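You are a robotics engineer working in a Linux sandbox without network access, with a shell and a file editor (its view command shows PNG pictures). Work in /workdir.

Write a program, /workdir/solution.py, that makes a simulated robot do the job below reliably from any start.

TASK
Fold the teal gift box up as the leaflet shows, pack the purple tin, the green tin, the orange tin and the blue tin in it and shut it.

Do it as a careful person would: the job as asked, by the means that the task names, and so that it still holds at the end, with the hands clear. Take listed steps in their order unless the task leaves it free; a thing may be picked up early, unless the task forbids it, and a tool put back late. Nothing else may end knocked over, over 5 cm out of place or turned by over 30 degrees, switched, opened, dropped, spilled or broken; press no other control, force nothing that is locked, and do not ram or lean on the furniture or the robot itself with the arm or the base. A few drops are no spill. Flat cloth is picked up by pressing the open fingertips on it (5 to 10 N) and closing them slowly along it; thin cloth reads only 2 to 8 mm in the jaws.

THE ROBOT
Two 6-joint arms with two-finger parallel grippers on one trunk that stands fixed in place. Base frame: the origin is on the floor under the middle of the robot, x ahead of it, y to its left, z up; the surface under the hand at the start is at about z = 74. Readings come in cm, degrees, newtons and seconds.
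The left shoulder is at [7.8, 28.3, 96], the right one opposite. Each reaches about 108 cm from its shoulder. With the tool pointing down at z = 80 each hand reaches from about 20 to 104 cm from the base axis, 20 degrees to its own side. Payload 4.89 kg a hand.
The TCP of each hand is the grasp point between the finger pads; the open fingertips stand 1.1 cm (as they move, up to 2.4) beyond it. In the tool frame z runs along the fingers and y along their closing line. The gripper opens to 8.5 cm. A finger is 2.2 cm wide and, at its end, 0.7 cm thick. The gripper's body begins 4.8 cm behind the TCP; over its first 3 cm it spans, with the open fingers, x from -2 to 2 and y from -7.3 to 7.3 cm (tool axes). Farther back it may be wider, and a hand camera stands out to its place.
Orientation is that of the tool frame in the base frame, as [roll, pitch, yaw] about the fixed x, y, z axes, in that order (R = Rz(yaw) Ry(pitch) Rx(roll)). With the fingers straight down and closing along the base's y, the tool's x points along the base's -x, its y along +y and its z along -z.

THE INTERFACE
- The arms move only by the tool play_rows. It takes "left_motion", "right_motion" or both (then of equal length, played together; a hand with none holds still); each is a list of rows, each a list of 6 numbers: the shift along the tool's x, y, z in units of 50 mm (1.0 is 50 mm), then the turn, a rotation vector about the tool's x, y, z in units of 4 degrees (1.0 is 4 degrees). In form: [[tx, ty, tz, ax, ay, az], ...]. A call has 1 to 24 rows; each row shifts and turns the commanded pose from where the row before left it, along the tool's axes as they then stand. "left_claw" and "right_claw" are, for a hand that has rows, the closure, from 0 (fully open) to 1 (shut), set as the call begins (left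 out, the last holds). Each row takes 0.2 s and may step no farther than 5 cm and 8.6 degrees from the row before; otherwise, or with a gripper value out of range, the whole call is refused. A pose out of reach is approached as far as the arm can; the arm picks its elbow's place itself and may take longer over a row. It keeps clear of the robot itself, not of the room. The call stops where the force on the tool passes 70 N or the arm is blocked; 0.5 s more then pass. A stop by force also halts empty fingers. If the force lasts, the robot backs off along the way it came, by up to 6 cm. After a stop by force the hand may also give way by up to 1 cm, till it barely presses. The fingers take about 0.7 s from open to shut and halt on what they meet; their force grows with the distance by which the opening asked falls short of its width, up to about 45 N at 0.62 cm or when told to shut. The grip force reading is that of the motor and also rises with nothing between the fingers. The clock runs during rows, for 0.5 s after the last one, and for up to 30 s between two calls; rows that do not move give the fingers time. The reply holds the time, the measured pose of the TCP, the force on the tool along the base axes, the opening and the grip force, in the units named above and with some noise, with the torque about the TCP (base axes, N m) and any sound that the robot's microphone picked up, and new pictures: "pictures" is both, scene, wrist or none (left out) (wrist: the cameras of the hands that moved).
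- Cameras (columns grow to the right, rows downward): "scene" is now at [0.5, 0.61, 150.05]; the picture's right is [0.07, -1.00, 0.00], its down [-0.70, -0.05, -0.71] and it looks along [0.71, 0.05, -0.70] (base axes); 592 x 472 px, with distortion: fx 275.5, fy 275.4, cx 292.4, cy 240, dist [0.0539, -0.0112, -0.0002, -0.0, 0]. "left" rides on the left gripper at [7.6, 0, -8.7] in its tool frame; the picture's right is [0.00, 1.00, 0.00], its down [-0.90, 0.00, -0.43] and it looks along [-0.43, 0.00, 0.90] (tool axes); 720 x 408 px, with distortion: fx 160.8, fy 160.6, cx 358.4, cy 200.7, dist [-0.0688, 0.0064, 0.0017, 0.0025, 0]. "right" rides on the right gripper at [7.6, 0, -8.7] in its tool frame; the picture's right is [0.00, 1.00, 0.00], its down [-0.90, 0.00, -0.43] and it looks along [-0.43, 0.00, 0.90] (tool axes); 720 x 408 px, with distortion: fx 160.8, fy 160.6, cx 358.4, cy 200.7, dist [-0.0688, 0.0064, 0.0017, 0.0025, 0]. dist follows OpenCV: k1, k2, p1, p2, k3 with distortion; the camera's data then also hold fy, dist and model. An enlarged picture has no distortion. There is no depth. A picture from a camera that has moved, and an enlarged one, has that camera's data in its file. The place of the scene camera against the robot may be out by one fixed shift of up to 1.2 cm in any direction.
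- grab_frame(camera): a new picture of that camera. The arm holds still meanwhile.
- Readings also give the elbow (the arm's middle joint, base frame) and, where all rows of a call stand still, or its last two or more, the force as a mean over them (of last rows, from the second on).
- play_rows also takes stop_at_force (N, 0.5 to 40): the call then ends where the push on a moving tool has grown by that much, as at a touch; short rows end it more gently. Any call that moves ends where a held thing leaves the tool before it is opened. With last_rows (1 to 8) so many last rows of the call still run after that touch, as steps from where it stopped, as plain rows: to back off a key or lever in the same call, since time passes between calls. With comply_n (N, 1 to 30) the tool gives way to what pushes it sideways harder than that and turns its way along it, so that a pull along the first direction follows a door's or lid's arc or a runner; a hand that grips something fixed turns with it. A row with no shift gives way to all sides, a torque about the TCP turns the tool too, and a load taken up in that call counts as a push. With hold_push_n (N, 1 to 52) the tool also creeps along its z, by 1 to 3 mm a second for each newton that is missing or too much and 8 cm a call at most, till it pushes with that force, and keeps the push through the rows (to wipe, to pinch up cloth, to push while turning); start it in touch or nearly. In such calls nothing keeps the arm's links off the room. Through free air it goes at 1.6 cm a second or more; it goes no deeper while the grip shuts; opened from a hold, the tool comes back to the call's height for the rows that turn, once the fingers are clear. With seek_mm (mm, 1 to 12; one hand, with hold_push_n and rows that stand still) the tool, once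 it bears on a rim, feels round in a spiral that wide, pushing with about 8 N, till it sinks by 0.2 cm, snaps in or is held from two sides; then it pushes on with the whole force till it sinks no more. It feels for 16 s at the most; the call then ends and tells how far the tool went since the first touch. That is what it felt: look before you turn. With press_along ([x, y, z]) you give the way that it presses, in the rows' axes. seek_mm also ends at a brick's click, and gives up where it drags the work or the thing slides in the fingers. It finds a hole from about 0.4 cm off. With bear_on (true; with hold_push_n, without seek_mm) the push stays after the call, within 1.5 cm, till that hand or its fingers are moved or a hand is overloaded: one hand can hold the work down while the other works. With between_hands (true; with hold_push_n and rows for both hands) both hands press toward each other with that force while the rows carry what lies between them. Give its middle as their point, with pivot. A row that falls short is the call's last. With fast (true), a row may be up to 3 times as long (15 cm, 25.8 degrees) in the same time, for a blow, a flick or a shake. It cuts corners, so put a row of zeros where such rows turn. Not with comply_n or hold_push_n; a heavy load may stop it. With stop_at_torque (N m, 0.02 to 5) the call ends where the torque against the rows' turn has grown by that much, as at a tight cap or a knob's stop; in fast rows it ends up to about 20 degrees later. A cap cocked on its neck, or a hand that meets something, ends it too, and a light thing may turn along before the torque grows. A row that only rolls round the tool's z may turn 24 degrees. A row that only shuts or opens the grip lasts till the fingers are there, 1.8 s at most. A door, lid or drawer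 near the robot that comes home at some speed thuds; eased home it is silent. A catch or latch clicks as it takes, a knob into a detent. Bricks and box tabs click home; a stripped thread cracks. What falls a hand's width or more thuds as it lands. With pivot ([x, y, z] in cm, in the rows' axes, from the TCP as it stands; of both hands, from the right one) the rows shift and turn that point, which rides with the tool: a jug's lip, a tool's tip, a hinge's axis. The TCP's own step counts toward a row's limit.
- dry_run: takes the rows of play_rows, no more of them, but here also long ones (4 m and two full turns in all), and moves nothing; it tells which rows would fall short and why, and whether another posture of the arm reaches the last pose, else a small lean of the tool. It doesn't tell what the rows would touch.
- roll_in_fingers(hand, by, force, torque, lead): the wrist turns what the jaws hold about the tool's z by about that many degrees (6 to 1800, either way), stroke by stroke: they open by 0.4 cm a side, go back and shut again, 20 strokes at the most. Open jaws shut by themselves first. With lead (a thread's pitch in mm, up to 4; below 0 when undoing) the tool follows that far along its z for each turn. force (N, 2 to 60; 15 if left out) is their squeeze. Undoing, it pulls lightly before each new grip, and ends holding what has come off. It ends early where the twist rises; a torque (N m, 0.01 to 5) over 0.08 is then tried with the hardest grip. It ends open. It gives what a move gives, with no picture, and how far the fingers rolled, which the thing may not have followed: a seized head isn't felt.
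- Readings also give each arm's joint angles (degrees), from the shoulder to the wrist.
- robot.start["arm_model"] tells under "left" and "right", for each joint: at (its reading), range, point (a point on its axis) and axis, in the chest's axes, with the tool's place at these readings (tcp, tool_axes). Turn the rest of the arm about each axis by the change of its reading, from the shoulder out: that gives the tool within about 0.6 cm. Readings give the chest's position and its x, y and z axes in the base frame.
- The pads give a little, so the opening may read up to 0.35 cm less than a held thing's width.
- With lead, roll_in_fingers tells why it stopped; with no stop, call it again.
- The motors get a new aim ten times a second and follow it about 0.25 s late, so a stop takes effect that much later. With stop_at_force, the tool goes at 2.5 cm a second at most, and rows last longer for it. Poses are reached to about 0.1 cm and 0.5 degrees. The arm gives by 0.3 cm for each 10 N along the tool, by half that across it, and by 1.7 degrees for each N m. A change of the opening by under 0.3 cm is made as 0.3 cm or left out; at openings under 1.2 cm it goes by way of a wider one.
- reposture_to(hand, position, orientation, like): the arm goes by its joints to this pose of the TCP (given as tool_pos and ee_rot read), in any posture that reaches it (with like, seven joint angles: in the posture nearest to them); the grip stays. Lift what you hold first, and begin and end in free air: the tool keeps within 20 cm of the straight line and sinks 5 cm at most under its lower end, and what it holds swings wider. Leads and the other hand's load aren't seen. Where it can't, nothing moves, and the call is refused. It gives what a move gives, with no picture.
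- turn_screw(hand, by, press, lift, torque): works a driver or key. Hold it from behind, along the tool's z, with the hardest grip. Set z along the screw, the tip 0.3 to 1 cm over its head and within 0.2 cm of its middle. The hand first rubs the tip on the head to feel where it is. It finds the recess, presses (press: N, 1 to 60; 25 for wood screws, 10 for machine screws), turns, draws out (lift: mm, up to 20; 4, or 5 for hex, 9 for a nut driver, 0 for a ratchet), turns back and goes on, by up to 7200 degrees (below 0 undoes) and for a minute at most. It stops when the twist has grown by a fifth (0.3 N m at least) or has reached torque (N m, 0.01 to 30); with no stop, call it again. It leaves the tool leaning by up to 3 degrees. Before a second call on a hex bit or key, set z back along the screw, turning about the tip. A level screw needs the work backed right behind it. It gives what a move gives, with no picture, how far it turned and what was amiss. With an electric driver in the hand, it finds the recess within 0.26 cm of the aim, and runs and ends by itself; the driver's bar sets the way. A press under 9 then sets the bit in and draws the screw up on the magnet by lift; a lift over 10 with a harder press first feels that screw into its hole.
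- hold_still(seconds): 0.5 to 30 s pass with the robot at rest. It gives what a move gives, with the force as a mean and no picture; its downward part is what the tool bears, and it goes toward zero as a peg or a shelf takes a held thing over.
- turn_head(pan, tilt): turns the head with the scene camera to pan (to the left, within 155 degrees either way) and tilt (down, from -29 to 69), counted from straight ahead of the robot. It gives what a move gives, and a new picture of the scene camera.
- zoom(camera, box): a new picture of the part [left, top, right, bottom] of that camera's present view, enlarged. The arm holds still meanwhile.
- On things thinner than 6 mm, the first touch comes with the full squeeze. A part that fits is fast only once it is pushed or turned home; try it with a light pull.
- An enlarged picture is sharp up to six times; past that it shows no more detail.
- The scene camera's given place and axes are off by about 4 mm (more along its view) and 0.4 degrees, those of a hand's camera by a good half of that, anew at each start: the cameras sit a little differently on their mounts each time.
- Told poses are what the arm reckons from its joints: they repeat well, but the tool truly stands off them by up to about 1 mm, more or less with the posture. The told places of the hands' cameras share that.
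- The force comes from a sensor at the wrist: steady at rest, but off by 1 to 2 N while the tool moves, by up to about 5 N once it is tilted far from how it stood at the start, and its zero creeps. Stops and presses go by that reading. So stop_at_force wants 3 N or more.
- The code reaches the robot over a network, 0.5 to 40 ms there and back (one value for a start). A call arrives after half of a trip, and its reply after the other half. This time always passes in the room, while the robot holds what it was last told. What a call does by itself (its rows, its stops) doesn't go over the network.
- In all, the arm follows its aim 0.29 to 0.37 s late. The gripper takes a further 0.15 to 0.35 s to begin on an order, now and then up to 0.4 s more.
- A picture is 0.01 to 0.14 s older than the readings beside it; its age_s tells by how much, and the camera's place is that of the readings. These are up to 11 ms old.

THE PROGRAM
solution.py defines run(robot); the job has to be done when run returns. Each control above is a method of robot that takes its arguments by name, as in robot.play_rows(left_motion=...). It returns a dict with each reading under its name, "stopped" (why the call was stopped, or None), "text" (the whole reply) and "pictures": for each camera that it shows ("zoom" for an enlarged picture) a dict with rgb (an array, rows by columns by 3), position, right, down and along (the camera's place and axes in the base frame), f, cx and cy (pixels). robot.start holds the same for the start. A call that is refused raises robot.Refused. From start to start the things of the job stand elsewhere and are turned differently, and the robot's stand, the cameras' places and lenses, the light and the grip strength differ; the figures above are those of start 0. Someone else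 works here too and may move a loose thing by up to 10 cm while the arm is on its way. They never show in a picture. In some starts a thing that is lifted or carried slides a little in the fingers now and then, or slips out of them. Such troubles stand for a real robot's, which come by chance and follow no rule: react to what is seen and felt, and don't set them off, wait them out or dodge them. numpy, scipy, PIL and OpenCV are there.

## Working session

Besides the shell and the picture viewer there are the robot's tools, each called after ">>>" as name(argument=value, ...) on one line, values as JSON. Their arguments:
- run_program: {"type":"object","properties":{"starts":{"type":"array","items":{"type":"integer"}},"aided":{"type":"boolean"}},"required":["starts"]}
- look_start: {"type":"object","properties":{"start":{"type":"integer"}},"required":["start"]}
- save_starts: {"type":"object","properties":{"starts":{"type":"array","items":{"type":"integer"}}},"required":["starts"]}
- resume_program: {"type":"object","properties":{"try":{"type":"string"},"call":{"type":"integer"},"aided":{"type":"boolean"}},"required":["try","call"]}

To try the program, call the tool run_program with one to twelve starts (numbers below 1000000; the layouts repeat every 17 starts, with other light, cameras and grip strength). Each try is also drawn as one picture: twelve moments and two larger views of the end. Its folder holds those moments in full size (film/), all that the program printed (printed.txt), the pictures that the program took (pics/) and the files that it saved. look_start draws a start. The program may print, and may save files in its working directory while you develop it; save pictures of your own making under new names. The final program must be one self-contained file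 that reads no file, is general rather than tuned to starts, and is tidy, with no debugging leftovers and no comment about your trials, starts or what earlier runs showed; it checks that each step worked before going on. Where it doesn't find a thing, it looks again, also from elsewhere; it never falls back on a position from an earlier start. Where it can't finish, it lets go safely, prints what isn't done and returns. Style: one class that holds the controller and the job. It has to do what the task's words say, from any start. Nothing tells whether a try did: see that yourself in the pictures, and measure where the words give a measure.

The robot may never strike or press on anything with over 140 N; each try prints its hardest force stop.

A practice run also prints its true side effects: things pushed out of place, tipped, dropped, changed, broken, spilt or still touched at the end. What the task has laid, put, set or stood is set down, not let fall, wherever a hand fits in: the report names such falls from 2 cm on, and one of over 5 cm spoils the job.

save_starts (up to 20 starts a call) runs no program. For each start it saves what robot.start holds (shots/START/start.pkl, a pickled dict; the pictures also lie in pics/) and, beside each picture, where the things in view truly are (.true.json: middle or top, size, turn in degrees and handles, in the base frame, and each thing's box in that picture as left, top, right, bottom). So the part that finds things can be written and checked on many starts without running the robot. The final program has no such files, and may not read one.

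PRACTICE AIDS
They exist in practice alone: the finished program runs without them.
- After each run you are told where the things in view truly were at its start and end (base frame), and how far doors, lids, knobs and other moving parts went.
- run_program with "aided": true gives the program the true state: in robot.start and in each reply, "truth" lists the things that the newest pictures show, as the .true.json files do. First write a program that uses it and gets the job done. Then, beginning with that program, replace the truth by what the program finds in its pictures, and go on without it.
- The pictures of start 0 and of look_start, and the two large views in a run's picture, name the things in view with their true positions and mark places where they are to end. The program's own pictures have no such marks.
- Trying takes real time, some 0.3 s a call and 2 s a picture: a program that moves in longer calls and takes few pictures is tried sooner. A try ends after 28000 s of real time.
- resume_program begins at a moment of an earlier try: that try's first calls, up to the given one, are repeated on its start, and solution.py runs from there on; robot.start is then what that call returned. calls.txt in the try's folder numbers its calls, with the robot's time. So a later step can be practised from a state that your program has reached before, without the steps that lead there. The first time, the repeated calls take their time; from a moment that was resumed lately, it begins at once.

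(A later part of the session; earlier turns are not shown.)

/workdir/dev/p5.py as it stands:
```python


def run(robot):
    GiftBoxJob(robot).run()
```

```bash
cd /workdir; ls dev dev/old; wc -l dev/p*.py; cat dev/mk.sh
```

```text
dev:
base.py
c1.py
c2.py
dbg.py
e1.py
e2.py
e3.py
e4.py
ed.py
ends.py
f1.py
f2.py
flat.pkl
flat2.pkl
fstat.py
g1.py
kin.py
lg.sh
lib.py
lk.py
ll.sh
m.py
mk.sh
moves.py
old
p1.py
p2.py
p3.py
p4.py
p5.py
probe.py
probe2.py
r.py
rcorner.py
rdrop.py
rfront.py
rfull.py
seed.py
st.py
st2.py
state.py
state27.py
t1.py
t10.py
t11.py
t12.py
t13.py
t2.py
t3.py
t321.py
t4.py
t5.py
t6.py
t7.py
t8.py
t9.py
tflat.py
tflat2.py
v.sh
w.sh
x1.py
x2.py

dev/old:
debug_last.py
final_v1.py
final_v2.py
final_v3.py
p4_exp123.py
v1
v2
v3
v4
v5
v6
  525 dev/p1.py
  322 dev/p2.py
  282 dev/p3.py
  405 dev/p4.py
    4 dev/p5.py
   14 dev/probe.py
   14 dev/probe2.py
 1566 total
#!/bin/bash
cd /workdir/dev; cat "$@" > /workdir/solution.py; python3 -m py_compile /workdir/solution.py
```

```bash
cd /workdir/dev; cat p4.py
```

```text
    # ---------------------------------------------------------------- folding

    def crack(self, hand, hinge, out, length, push, arc=40):
        """Lever a flat panel off the table by its cut edge. Gives the hinge as felt, or None if it slips off."""
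        camera = self.own_end(hand) if out[0] else -X
        down = 7

        def pad(radius, z):
            return self.finger(hinge + out * (radius + PAD_THICKNESS) + UP * (z - CARD / 2), -UP, camera)

        self.travel(hand, pad(length + 0.7, 0.7), 7, opening=0, rest=2)
        free = self.force(hand)
        self.go(hand, pad(length + 0.7, -0.2), step=0.25, rest=2)
        for tries in range(6):
            force = self.force(hand) - free
            if force @ out > push - 2 and force[2] > down / 2:
                break
            deeper = -UP * np.clip((down - force[2]) / ARM_STIFFNESS, -0.3, 0.4)
            inward = -self.box_axes() @ out * (np.clip((push - force @ out) / 22, -0.3, 0.6) if tries else 1.1)
            tip, axes = self.aimed_tip(hand)
            self.go(hand, (tip + deeper, axes), (tip + deeper + inward, axes), step=0.15, rest=2)
        felt = (self.to_box(self.tip(hand)) - hinge) @ out - PAD_THICKNESS - length + 0.15
        start, axes = self.aimed_tip(hand)
        start[2] = self.tip(hand)[2]
        swing = [slope(out, angle)[0] * (length - 0.1 * min(1, angle / 20)) - out * length
                 for angle in np.linspace(0, arc, 5)]
        self.go(hand, *[(start + self.box_axes() @ by, axes) for by in swing], rest=2)
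        if (self.force(hand) - free) @ out > 4:
            return hinge + out * felt
        self.shift(hand, self.box_axes() @ (out * 3 + UP))
        return None

    def get_under(self, hand, hinge, out, length, camera, scoop):
        """Bring the fingers' narrow side under the edge of a panel that stands a little off the table."""
        def edge_on(radius, z):
            return self.finger(hinge + out * (radius + PAD_HALF_WIDTH) + UP * (z - CARD / 2), -UP, camera)

        if self.tip(hand)[2] > self.table + 6:
            self.travel(hand, edge_on(length + 1, 2.2), 7, opening=0)
        else:
            self.go(hand, (edge_on(length + 1, 2.2)[0], self.aim[hand][1]), edge_on(length + 1, 2.2))
        self.go(hand, *[edge_on(length + more, 0.15) for more in (0.5, -0.3, -0.9)], edge_on(length - scoop, 0.65))

    def fold_over(self, hand, name, at, top, seconds, firm=0, push=21):
        """Lift a panel off the table and bend it so far over that it springs back to where it belongs."""
        _, hinge, out, outline = PANELS[name]
        length = ((np.array(outline) - hinge) @ out).max()
        hinge, out = np.array([*hinge, CARD / 2]) + at * Y, np.array([*out, 0.0])
        free = self.force(hand)
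        if self.folds[name] < 12:
            hinge = self.crack(hand, hinge, out, length, push)
            if hinge is None:
                return
        camera = -X if out[0] else self.own_end(hand)

        def holding(angle):
            return self.finger(beside(hinge, out, angle, length), -UP, camera)

        if name.endswith('side'):
            hinge = hinge - 2 * Y
        self.get_under(hand, hinge, out, length, camera, 1.0)
        self.go(hand, *map(holding, np.linspace(45, top, 9)), rest=2)
        while firm and top < 160 and np.linalg.norm(self.force(hand) - free) < firm:
            top += 4
            self.go(hand, holding(top), rest=2)
        felt = np.linalg.norm(self.force(hand) - free) > 2
        self.folds[name] = top * (0.57 if seconds else 0.5) if felt else 15.0
        if seconds:
            self.wait(seconds)
        self.go(hand, *map(holding, np.linspace(top, 55, 6)))
        self.shift(hand, self.box_axes() @ (out * 0.5 + UP * 4))

    def fold_ear(self, hand, name, top, lean):
        """Sweep an ear round its upright hinge, with the fingertips low and leading."""
        side, _, out, outline = PANELS[name]
        outward, onward = np.sign(outline[0][0]) * X, np.array([*out, 0.0])
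        hinge = outward * (8.1 + 1.2 * cos(self.folds[side]) / sin(self.folds[side])) + onward * 8.4 + UP * 1.2

        def behind_ear(angle, gap=0.0, up=0.0):
            along, behind = onward * cos(angle) - outward * sin(angle), outward * cos(angle) + onward * sin(angle)
            axes = tool_axes(leaning(behind, lean), -X)
            half = PAD_HALF_WIDTH * abs(behind @ axes[:, 0]) + 1.25 * abs(behind @ axes[:, 1])
            return self.finger(hinge + along * 4 + behind * (half + CARD / 2 + gap) + UP * up, axes[:, 2])

        self.travel(hand, behind_ear(-5, 1.2), 7, opening=0)
        self.go(hand, *map(behind_ear, np.linspace(-5, top, 15)), rest=2)
        self.wait(3)
        self.go(hand, *map(behind_ear, np.linspace(top, 65, 7)), behind_ear(65, up=5))
        self.folds[name] = top * 0.55

    def fold_until(self, hand, name, least, fold, *arguments, **options):
        """Make a fold, and again for as long as a look shows that it stands at less than it should."""
        tries = 0
        while self.folds[name] < least:
            if tries == 4:
                raise RuntimeError(f"the {name} doesn't stay folded")
            tries += 1
            with suppress(RuntimeError):
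                fold(hand, name, *arguments, **options)
            self.stand_by(hand)
            self.look(name)

    def on_inner_wall(self, wall, bend, overlap):
        """The fingers' pose behind the inner wall, for the front wall's angle and the bend above it."""
        top = np.array([0, -8.65, CARD / 2]) + 4.35 * slope(-Y, wall)[0] + 0.6 * slope(-Y, wall + 0.6 * bend)[0]
        return self.finger(beside(top, -Y, wall + bend, 4.2, overlap), -UP, -Y)

    def raise_front(self):
        """Lift the front wall by the inner wall's edge, curl that over the ears and press the wall's top flat.

        The edge clings to the fingers, so they rise with it: bent too far, its crease would give before the top's.
        The ears prop up a top that leans over them, so the press ends by drawing it outward.
        """
        hand = self.front_hand
        if self.folds['front wall'] < 30 and self.folds['wall top'] + self.folds['inner wall'] < 12:
            if self.crack(hand, np.array([0, -13.0, CARD / 2]), -Y, 4.8, 19, arc=42) is None:
                return False
        self.get_under(hand, np.array([0, -8.5, CARD / 2]), -Y, 9.15, -Y, 1.15)
        steps = ((5, 42, 1.5), (15, 42, 1.5), (30, 40, 1.6), (45, 35, 1.7), (60, 28, 1.9),
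                 (75, 20, 2), (88, 15, 1.8), (90, 30, 1.6), (90, 50, 1.4), (90, 70, 1.3))
        self.go(hand, *[self.on_inner_wall(*step) for step in steps], step=0.8, rest=2)
        pressing = [self.finger((0, y, z), -UP, -Y) for y, z in ((-8.1, 5.7), (-8.62, 5.1), (-8.68, 2.9))]
        self.go(hand, *pressing, step=0.3, rest=2)
        self.go(hand, self.finger((0, -9.2, 2.9), -UP, -Y), step=0.1, rest=2)
        self.wait(3)
        flat = -0.6 < self.tip(hand)[2] - self.table - WALL_HEIGHT < 0.05
        self.shift(hand, 9 * UP, step=1.5)
        return flat

    def press_beside_pinch(self):
        """Move the hand that pins the box onto the pinched wall's top, to drive the tabs in as the pinch eases."""
        hand = self.lid_hand
        self.release(hand)
        self.travel(hand, self.finger((-6, -8.3, WALL_HEIGHT + 0.6), leaning(unit([-2, 1, 0]), 30), Y), opening=0)
        self.bear(hand, 40)
        self.holding_down[hand] = 40

    def roll_inner_wall(self, helped):
        """Catch the front wall with one pad, and with the other turn the inner wall down and in at its very foot."""
        hand = self.front_hand

        def outer_pad(opening, lean, y, z, back=0):
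            along, x = leaning(-Y, lean), 4.5 if helped and opening < 2.5 else 0
            return self.finger(np.array([x, y, z]) + slope(Y, lean)[0] * opening / 2 - along * back, along)

        arc = [np.array([-8.65, CARD / 2]) + 3.4 * np.array([-cos(angle), sin(angle)]) for angle in range(14, 80, 13)]
        self.travel(hand, outer_pad(7.5, 45, *arc[0], back=7), 11, opening=7.5)
        self.go(hand, *[outer_pad(7.5, 45, *point) for point in arc], step=1, rest=1)
        steps = ((5.8, 45, -9.2, 3.5), (4.2, 45, -9.1, 3.5), (4.2, 20, -9.1, 3.5), (4.2, 0, -9.0, 3.2),
                 (3.8, 0, -8.95, 2.5), (3.4, 0, -8.9, 2.0), (3.0, 0, -8.9, 1.5), (3.0, 0, -8.9, 0.45),
                 (2.3, 0, -8.9, 0.45), (1.6, 0, -8.9, 0.5), (0.3, 0, -8.5, 0.6))
        for opening, lean, y, z in steps:
            self.go(hand, outer_pad(opening, lean, y, z), opening=opening, step=0.4, turn=5, rest=3)
            if np.linalg.norm(self.force(hand)) > 30:
                break
        flat = self.now[f'{hand}_width'] < 1.15
        if flat and helped:
            with suppress(RuntimeError):
                self.press_beside_pinch()
        self.shift(hand, 0, opening=4.5, rest=3)
        self.shift(hand, 8 * UP)
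        if flat and helped:
            self.stand_by(hand)
            self.stand_by(self.lid_hand)
        return flat

    def press_tabs_home(self):
        hand = self.front_hand
        for x in (0, -4.5, 4.5):
            self.travel(hand, self.finger((x, -8.35, 5.4)), 7, opening=0, rest=3)
            self.go(hand, self.finger((x, -8.35, 3.0)), step=0.3, rest=4)
            self.go(hand, self.finger((x, -8.35, 6)), step=1)
            if self.clicks >= 2:
                return

    def fold_front(self):
        """Raise the front wall and roll the inner wall in over the ears, until both tabs have clicked."""
        guesses = [{'front wall': wall, 'wall top': min(0.6 * bend, 90), 'inner wall': bend - min(0.6 * bend, 90)}
                   for wall in np.arange(0, 91, 10.0) for bend in np.arange(0, 181, 15.0)]
        pinched = False
        for _ in range(5):
            if self.clicks >= 2:
                return
            if not self.holding_down:
                self.hold_down(self.lid_hand, 0, 5.4, 48)
            with suppress(RuntimeError):
                bend = self.folds['wall top'] + self.folds['inner wall']
                raised = bend > 55 or self.raise_front()
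                if bend > 160 or raised and self.roll_inner_wall(helped=pinched):
                    pinched = True
                    self.press_tabs_home()
            self.stand_by(self.front_hand)
            if self.clicks >= 2:
                self.folds.update({name: 90.0 for name in PANELS
                                   if name in guesses[0] or name.endswith(('side', 'front ear'))})
            self.look(guesses=guesses if self.clicks < 2 else ())
        if self.clicks < 2:
            raise RuntimeError("the inner wall's tabs don't click home")

    def fold_tray(self):
        """The leaflet's steps 2 to 5: the sides, the front ears, the front wall and the inner wall."""
        self.bring_to_work(0.55 if self.folds['near side'] < 12 else 1.5)
        self.stand_by(self.front_hand)
        self.hold_down(self.lid_hand, 0, 5.4, 48)
        for word in ('far', 'near'):
            self.fold_until(self.front_hand, f'{word} side', 72, self.fold_over, -0.5, 140, 8, firm=10.5, push=19)
        for word in ('far', 'near'):
            self.fold_until(self.front_hand, f'{word} front ear', 65, self.fold_ear, 165, 13)
        self.fold_front()

    def fold_back_ears(self):
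        self.bring_to_work(1.5)
        self.stand_by(self.lid_hand)
        self.hold_down(self.front_hand, 0, -1.9, 25)
        for word in ('near', 'far'):
            self.fold_until(self.lid_hand, f'{word} back ear', 70, self.fold_ear, 155, 7)

    def crease_lid(self):
        """Crease the lid's wings and flap while the table still backs them. The flap is left springy."""
        self.bring_to_work(1.5)
        self.stand_by(self.lid_hand)
        self.hold_down(self.front_hand, 0, 17.5, 48, lean=30)
        for word in ('far', 'near'):
            self.fold_until(self.lid_hand, f'{word} wing', 87, self.fold_over, 23, 167, 8)
        self.fold_until(self.lid_hand, 'flap', 35, self.fold_over, 0, 100, 0)

    def swing_lid_up(self, hand, name):
        """Pinch the near wing and swing the back wall upright, with the lid on it."""
        up_wing = slope(-X, self.folds['near wing'])[0]
        back = Y * cos(45) + up_wing * sin(45)
        rest = self.folds[name]

        def pinch(angle, away=0):
            swing = turned(X * angle)
            tip = swing @ (np.array([-7.75, 13.85, 0]) + up_wing * 1.5 + back * away) + (0, 8.65, CARD / 2)
            return self.finger(tip, swing @ -back, swing @ Y)

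        self.travel(hand, pinch(rest, 7), 7, opening=3.4)
        if not self.go(hand, pinch(rest), rest=2, stop_at_force=12):
            return
        self.go(hand, pinch(rest), opening=0, rest=4)
        with suppress(RuntimeError):
            if self.now[f'{hand}_width'] > CARD / 2:
                self.go(hand, *map(pinch, np.linspace(rest, 92, 12)), rest=5)
        self.go(hand, *map(pinch, (74, 66, 58, 50, 42)))
        self.go(hand, pinch(42), opening=3.4, rest=3)
        self.go(hand, pinch(42, 7))
        self.folds[name] = 31.0

    def fold_back_wall(self):
        self.stand_by(self.lid_hand)
        self.hold_down(self.front_hand, 2, -8.35, 10, lean=45, z=WALL_HEIGHT)
        self.fold_until(self.lid_hand, 'back wall', 18, self.swing_lid_up)

    # ---------------------------------------------------------------- packing and shutting

    def pack_tin(self, colour, hand, lean):
        """Carry a held tin to a free slot, over the open lid if it comes from that end, and stand it there."""
        def rating(slot):
            room = min([np.linalg.norm(self.to_box(self.tins[other])[:2] - slot) for other in self.packed] + [5.3])
            return 20 * room + slot[1] * self.own_end(hand)[1] + slot[0] / 2

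        x, y = max(SLOTS, key=rating)
        side = unit([-1, -np.sign(x * y), 0])
        place, axes = self.finger((x, y, CARD), leaning(side, lean), side)
        low = WALL_HEIGHT + HEADROOM
        above = np.array([*on_tin(place, axes)[:2], self.table + low]), axes
        start = self.to_box(self.tip(hand))
        if start[1] > 8:
            height = self.outline()[:, 2].max() - self.table + HEADROOM
            path = self.over(hand, (self.to_base((0, np.clip(start[1], 12, 23), height)), axes), height)
            path += [(self.to_base((x, 10, low)), axes), above]
        else:
            path = self.over(hand, above, low)
        path.append((on_tin(place, axes) + 2.7 * UP, axes))
        if self.go(hand, *path, carrying=True, step=3) and self.set_tin_down(hand, place, axes, 1.7):
            self.tins[colour] = place
            self.packed.add(colour)
        elif self.holds_tin(hand):
            raise RuntimeError(f'the {colour} tin finds nothing to stand on')
        self.park(hand)

    def pack_tins(self):
        """Pack the tins one after the other, until a look shows them all in the tray, clear of its walls."""
        self.park(*HANDS)
        for _ in range(16):
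            strays = self.look_in_tray()
            left = [colour for colour in TIN_HUES if colour not in self.packed]
            if not left:
                return
            if strays:
                colour = min(left, key=lambda colour: len(self.not_at[colour]))
                self.tins[colour] = strays[0]
            else:
                colour = left[0]
                self.look_for_tin(colour)
            held = self.pick_tin(colour)
            if held:
                (self.pack_tin if held[1] == PACKING_LEAN and not strays else self.set_aside)(colour, *held)
        raise RuntimeError("the tins can't all be packed")

    def on_front_wall(self, lean, sink):
        """A pose of shut fingers on the front wall's top, from which they can tip upright to overhang it."""
        along, under = slope(Y, lean - 90)
        return self.finger(np.array([2, -8.785, WALL_HEIGHT - sink]) - 0.45 * under, along, -Y)

    def behind_lid(self, wall, lid, length, lean, gap=0.0):
        """The fingers' pose with a corner behind the lid, some length from its hinge, at these two folds."""
        along, behind = slope(Y, wall + lid)
        half = slope(Y, -lean)[0] * PAD_HALF_WIDTH
        hinge = np.array([-2, 8.65, CARD / 2]) + 4.35 * slope(Y, wall)[0]
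        touch = hinge + along * length + behind * (CARD / 2 + gap)
        return self.finger(touch + half * np.sign(half @ behind), leaning(Y, lean), Y)

    def swing_lid_shut(self):
        """Swing the lid over from behind, while the other hand's finger turns the flap in behind the front wall."""
        hand, guide = self.lid_hand, self.front_hand
        wall, lid = self.folds['back wall'], self.folds['lid']

        def on_lid(*angles):
            return [self.behind_lid(90, angle, 9.8 + 0.015 * angle, 35) for angle in angles]

        height = self.outline()[:, 2].max() - self.table + 3
        if wall + lid < 60:
            self.travel(hand, self.behind_lid(wall, lid, 19, 45, 1.5), height, opening=0)
            steps = [(wall, lid, 14.8, 45, 1), ((wall + 55) / 2, lid, 14.8, 45), (55, lid, 14.3, 45),
                     (63, lid, 12, 43), (70, lid, 10, 40), (80, lid, 9.3, 35), (90, lid, 9.5, 35)]
        else:
            self.travel(hand, self.behind_lid(wall, lid, 12, 35, 5), height, opening=0)
            steps = [(wall, lid, 9, 35, 1)] + [(angle, lid, 9, 35) for angle in np.linspace(wall, 90, 5)]
        self.go(hand, *[self.behind_lid(*step) for step in steps], step=2.5, rest=2)
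        self.go(hand, *on_lid(*np.linspace(min(lid + 10, 68), 68, 8)), step=2.5, rest=2)
        self.go(guide, *[self.on_front_wall(lean, 0.8) for lean in (28, 21, 14, 7, 0)], rest=2)
        self.go(hand, *on_lid(73, 78, 83), step=0.3, rest=2)
        self.go(guide, *[self.on_front_wall(lean, 0.8) for lean in (7, 14, 21, 28)], self.on_front_wall(35, -7))
        self.go(hand, *on_lid(86, 89, 91), step=0.3, rest=4, stop_at_force=14)
        self.go(hand, *on_lid(88, 50))
        self.folds.update({'back wall': 87.0, 'lid': 93.0, 'flap': 88.0})

    def shut_lid(self):
        """Shut the lid on the packed tins, and see that it stays down with the hands clear."""
        guesses = [{'back wall': wall, 'lid': lid, 'flap': 88.0 if wall + lid > 162 else self.folds['flap']}
                   for wall in np.arange(7, 88, 8.0) for lid in np.arange(1, 99, 3.0) if -55 < lid - wall < 15]
        for _ in range(5):
            self.look(guesses=guesses)
            if self.folds['back wall'] + self.folds['lid'] > 174:
                return
            if self.folds['back wall'] < 18:
                self.fold_back_wall()
                self.park(*HANDS)
            self.descend(self.front_hand, self.on_front_wall(35, -0.5), 9, 0)
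            self.go(self.front_hand, self.on_front_wall(35, 0.7), step=0.6, rest=2)
            self.look()
            if np.linalg.norm(self.on_front_wall(35, 0.3)[0] - self.tip(self.front_hand)) < 1:
                self.swing_lid_shut()
            self.park(*HANDS)
            self.wait(5)
        raise RuntimeError("the lid doesn't stay shut")

    # ---------------------------------------------------------------- the whole job

    def let_go(self):
        """Put back a tin that is held, take the fingers off the box and park both hands."""
        for hand in HANDS:
            with suppress(RuntimeError, self.robot.Refused):
                self.release(hand)
                if self.holds_tin(hand):
                    place, axes = self.carried[hand], self.aim[hand][1]
                    self.travel(hand, (on_tin(place, axes) + 4 * UP, axes), self.clear_height(self.tip(hand), place))
                    self.set_tin_down(hand, place, axes)
                elif self.now[f'{hand}_width'] > self.opening[hand] + CARD / 2:
                    self.shift(hand, 0, opening=self.now[f'{hand}_width'] + 2, rest=3)
                self.shift(hand, -6 * self.aim[hand][1][:, 2])
        with suppress(RuntimeError, self.robot.Refused):
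            self.park(*HANDS)

    def attempt(self, step):
        """Take a step. Where it fails, let go, look at the box afresh and take the step again."""
        for failures in range(4):
            try:
                if failures and step != self.survey:
                    self.look()
                step()
                return True
            except (RuntimeError, ValueError, self.robot.Refused) as trouble:
                print(f'{step.__name__}: {trouble}')
                self.let_go()
        return False

    def run(self):
        steps = {
            'finding the blank': self.survey,
            'folding the sides and the front': self.fold_tray,
            'folding the back ears': self.fold_back_ears,
            "creasing the lid's wings and flap": self.crease_lid,
            'raising the back wall': self.fold_back_wall,
            'packing the tins': self.pack_tins,
            'shutting the lid': self.shut_lid,
        }
        for done, step in enumerate(steps.values()):
            if not self.attempt(step):
                print(f"Not done: {', '.join(list(steps)[done:])}.")
                return
        print('The box is folded, packed and shut.')
```

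```bash
cd /workdir/dev && ./mk.sh p1.py p2.py p3.py p4.py p5.py && cp ../solution.py old/final_v4.py && cd .. && wc -l solution.py && awk 'length>120' solution.py | wc -l; grep -n "truth\|open(\|pickle\|imwrite\|print(" solution.py; grep -n "#" solution.py | head -40; diff dev/old/final_v3.py solution.py | head -150; python3 -m pyflakes solution.py 2>&1 | head
```

```text
1538 solution.py
0
1516:                print(f'{step.__name__}: {trouble}')
1532:                print(f"Not done: {', '.join(list(steps)[done:])}.")
1534:        print('The box is folded, packed and shut.')
20:# Balls (x, y, z from the fingertips in tool axes, radius) that hold a hand opened for a tin.
28:# How high over a thing the fingertips pass, so that even a tin that has slid to their very ends clears it.
553:    # ---------------------------------------------------------------- moving
701:    # ---------------------------------------------------------------- seeing
849:    # ---------------------------------------------------------------- tins
1069:    # ---------------------------------------------------------------- sliding the blank
1131:    # ---------------------------------------------------------------- folding
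1385:    # ---------------------------------------------------------------- packing and shutting
1490:    # ---------------------------------------------------------------- the whole job
1238,1239c1238,1243
<     def raise_front(self, inward):
<         """Lift the front wall by the inner wall's edge, curl that over the ears and press the wall's top flat."""
---
>     def raise_front(self):
>         """Lift the front wall by the inner wall's edge, curl that over the ears and press the wall's top flat.
> 
>         The edge clings to the fingers, so they rise with it: bent too far, its crease would give before the top's.
>         The ears prop up a top that leans over them, so the press ends by drawing it outward.
>         """
1241c1245
<         if self.folds['wall top'] + self.folds['inner wall'] < 12:
---
>         if self.folds['front wall'] < 30 and self.folds['wall top'] + self.folds['inner wall'] < 12:
1245c1249
<         steps = ((5, 42, 2), (15, 42, 2.3), (30, 40, 2.3), (45, 35, 2.3), (60, 28, 2.2),
---
>         steps = ((5, 42, 1.5), (15, 42, 1.5), (30, 40, 1.6), (45, 35, 1.7), (60, 28, 1.9),
1248c1252
<         pressing = [self.finger((0, y + inward, z), -UP, -Y) for y, z in ((-8.1, 5.7), (-8.62, 5.1), (-8.68, 2.9))]
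---
>         pressing = [self.finger((0, y, z), -UP, -Y) for y, z in ((-8.1, 5.7), (-8.62, 5.1), (-8.68, 2.9))]
1249a1254
>         self.go(hand, self.finger((0, -9.2, 2.9), -UP, -Y), step=0.1, rest=2)
1251c1256
<         flat = self.tip(hand)[2] < self.table + WALL_HEIGHT + 0.2
---
>         flat = -0.6 < self.tip(hand)[2] - self.table - WALL_HEIGHT < 0.05
1255c1260,1268
<     def roll_inner_wall(self):
---
>     def press_beside_pinch(self):
>         """Move the hand that pins the box onto the pinched wall's top, to drive the tabs in as the pinch eases."""
>         hand = self.lid_hand
>         self.release(hand)
>         self.travel(hand, self.finger((-6, -8.3, WALL_HEIGHT + 0.6), leaning(unit([-2, 1, 0]), 30), Y), opening=0)
>         self.bear(hand, 40)
>         self.holding_down[hand] = 40
> 
>     def roll_inner_wall(self, helped):
1260,1261c1273,1274
<             along = leaning(-Y, lean)
<             return self.finger(np.array([0, y, z]) + slope(Y, lean)[0] * opening / 2 - along * back, along)
---
>             along, x = leaning(-Y, lean), 4.5 if helped and opening < 2.5 else 0
>             return self.finger(np.array([x, y, z]) + slope(Y, lean)[0] * opening / 2 - along * back, along)
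1273a1287,1289
>         if flat and helped:
>             with suppress(RuntimeError):
>                 self.press_beside_pinch()
1275a1292,1294
>         if flat and helped:
>             self.stand_by(hand)
>             self.stand_by(self.lid_hand)
1290a1310
>         pinched = False
1293a1314,1315
>             if not self.holding_down:
>                 self.hold_down(self.lid_hand, 0, 5.4, 48)
1296,1297c1318,1320
<                 raised = bend > 55 or self.raise_front(0.3 if self.folds['front wall'] > 30 else 0)
<                 if bend > 160 or raised and self.roll_inner_wall():
---
>                 raised = bend > 55 or self.raise_front()
>                 if bend > 160 or raised and self.roll_inner_wall(helped=pinched):
>                     pinched = True
python3.13: No module named pyflakes
```

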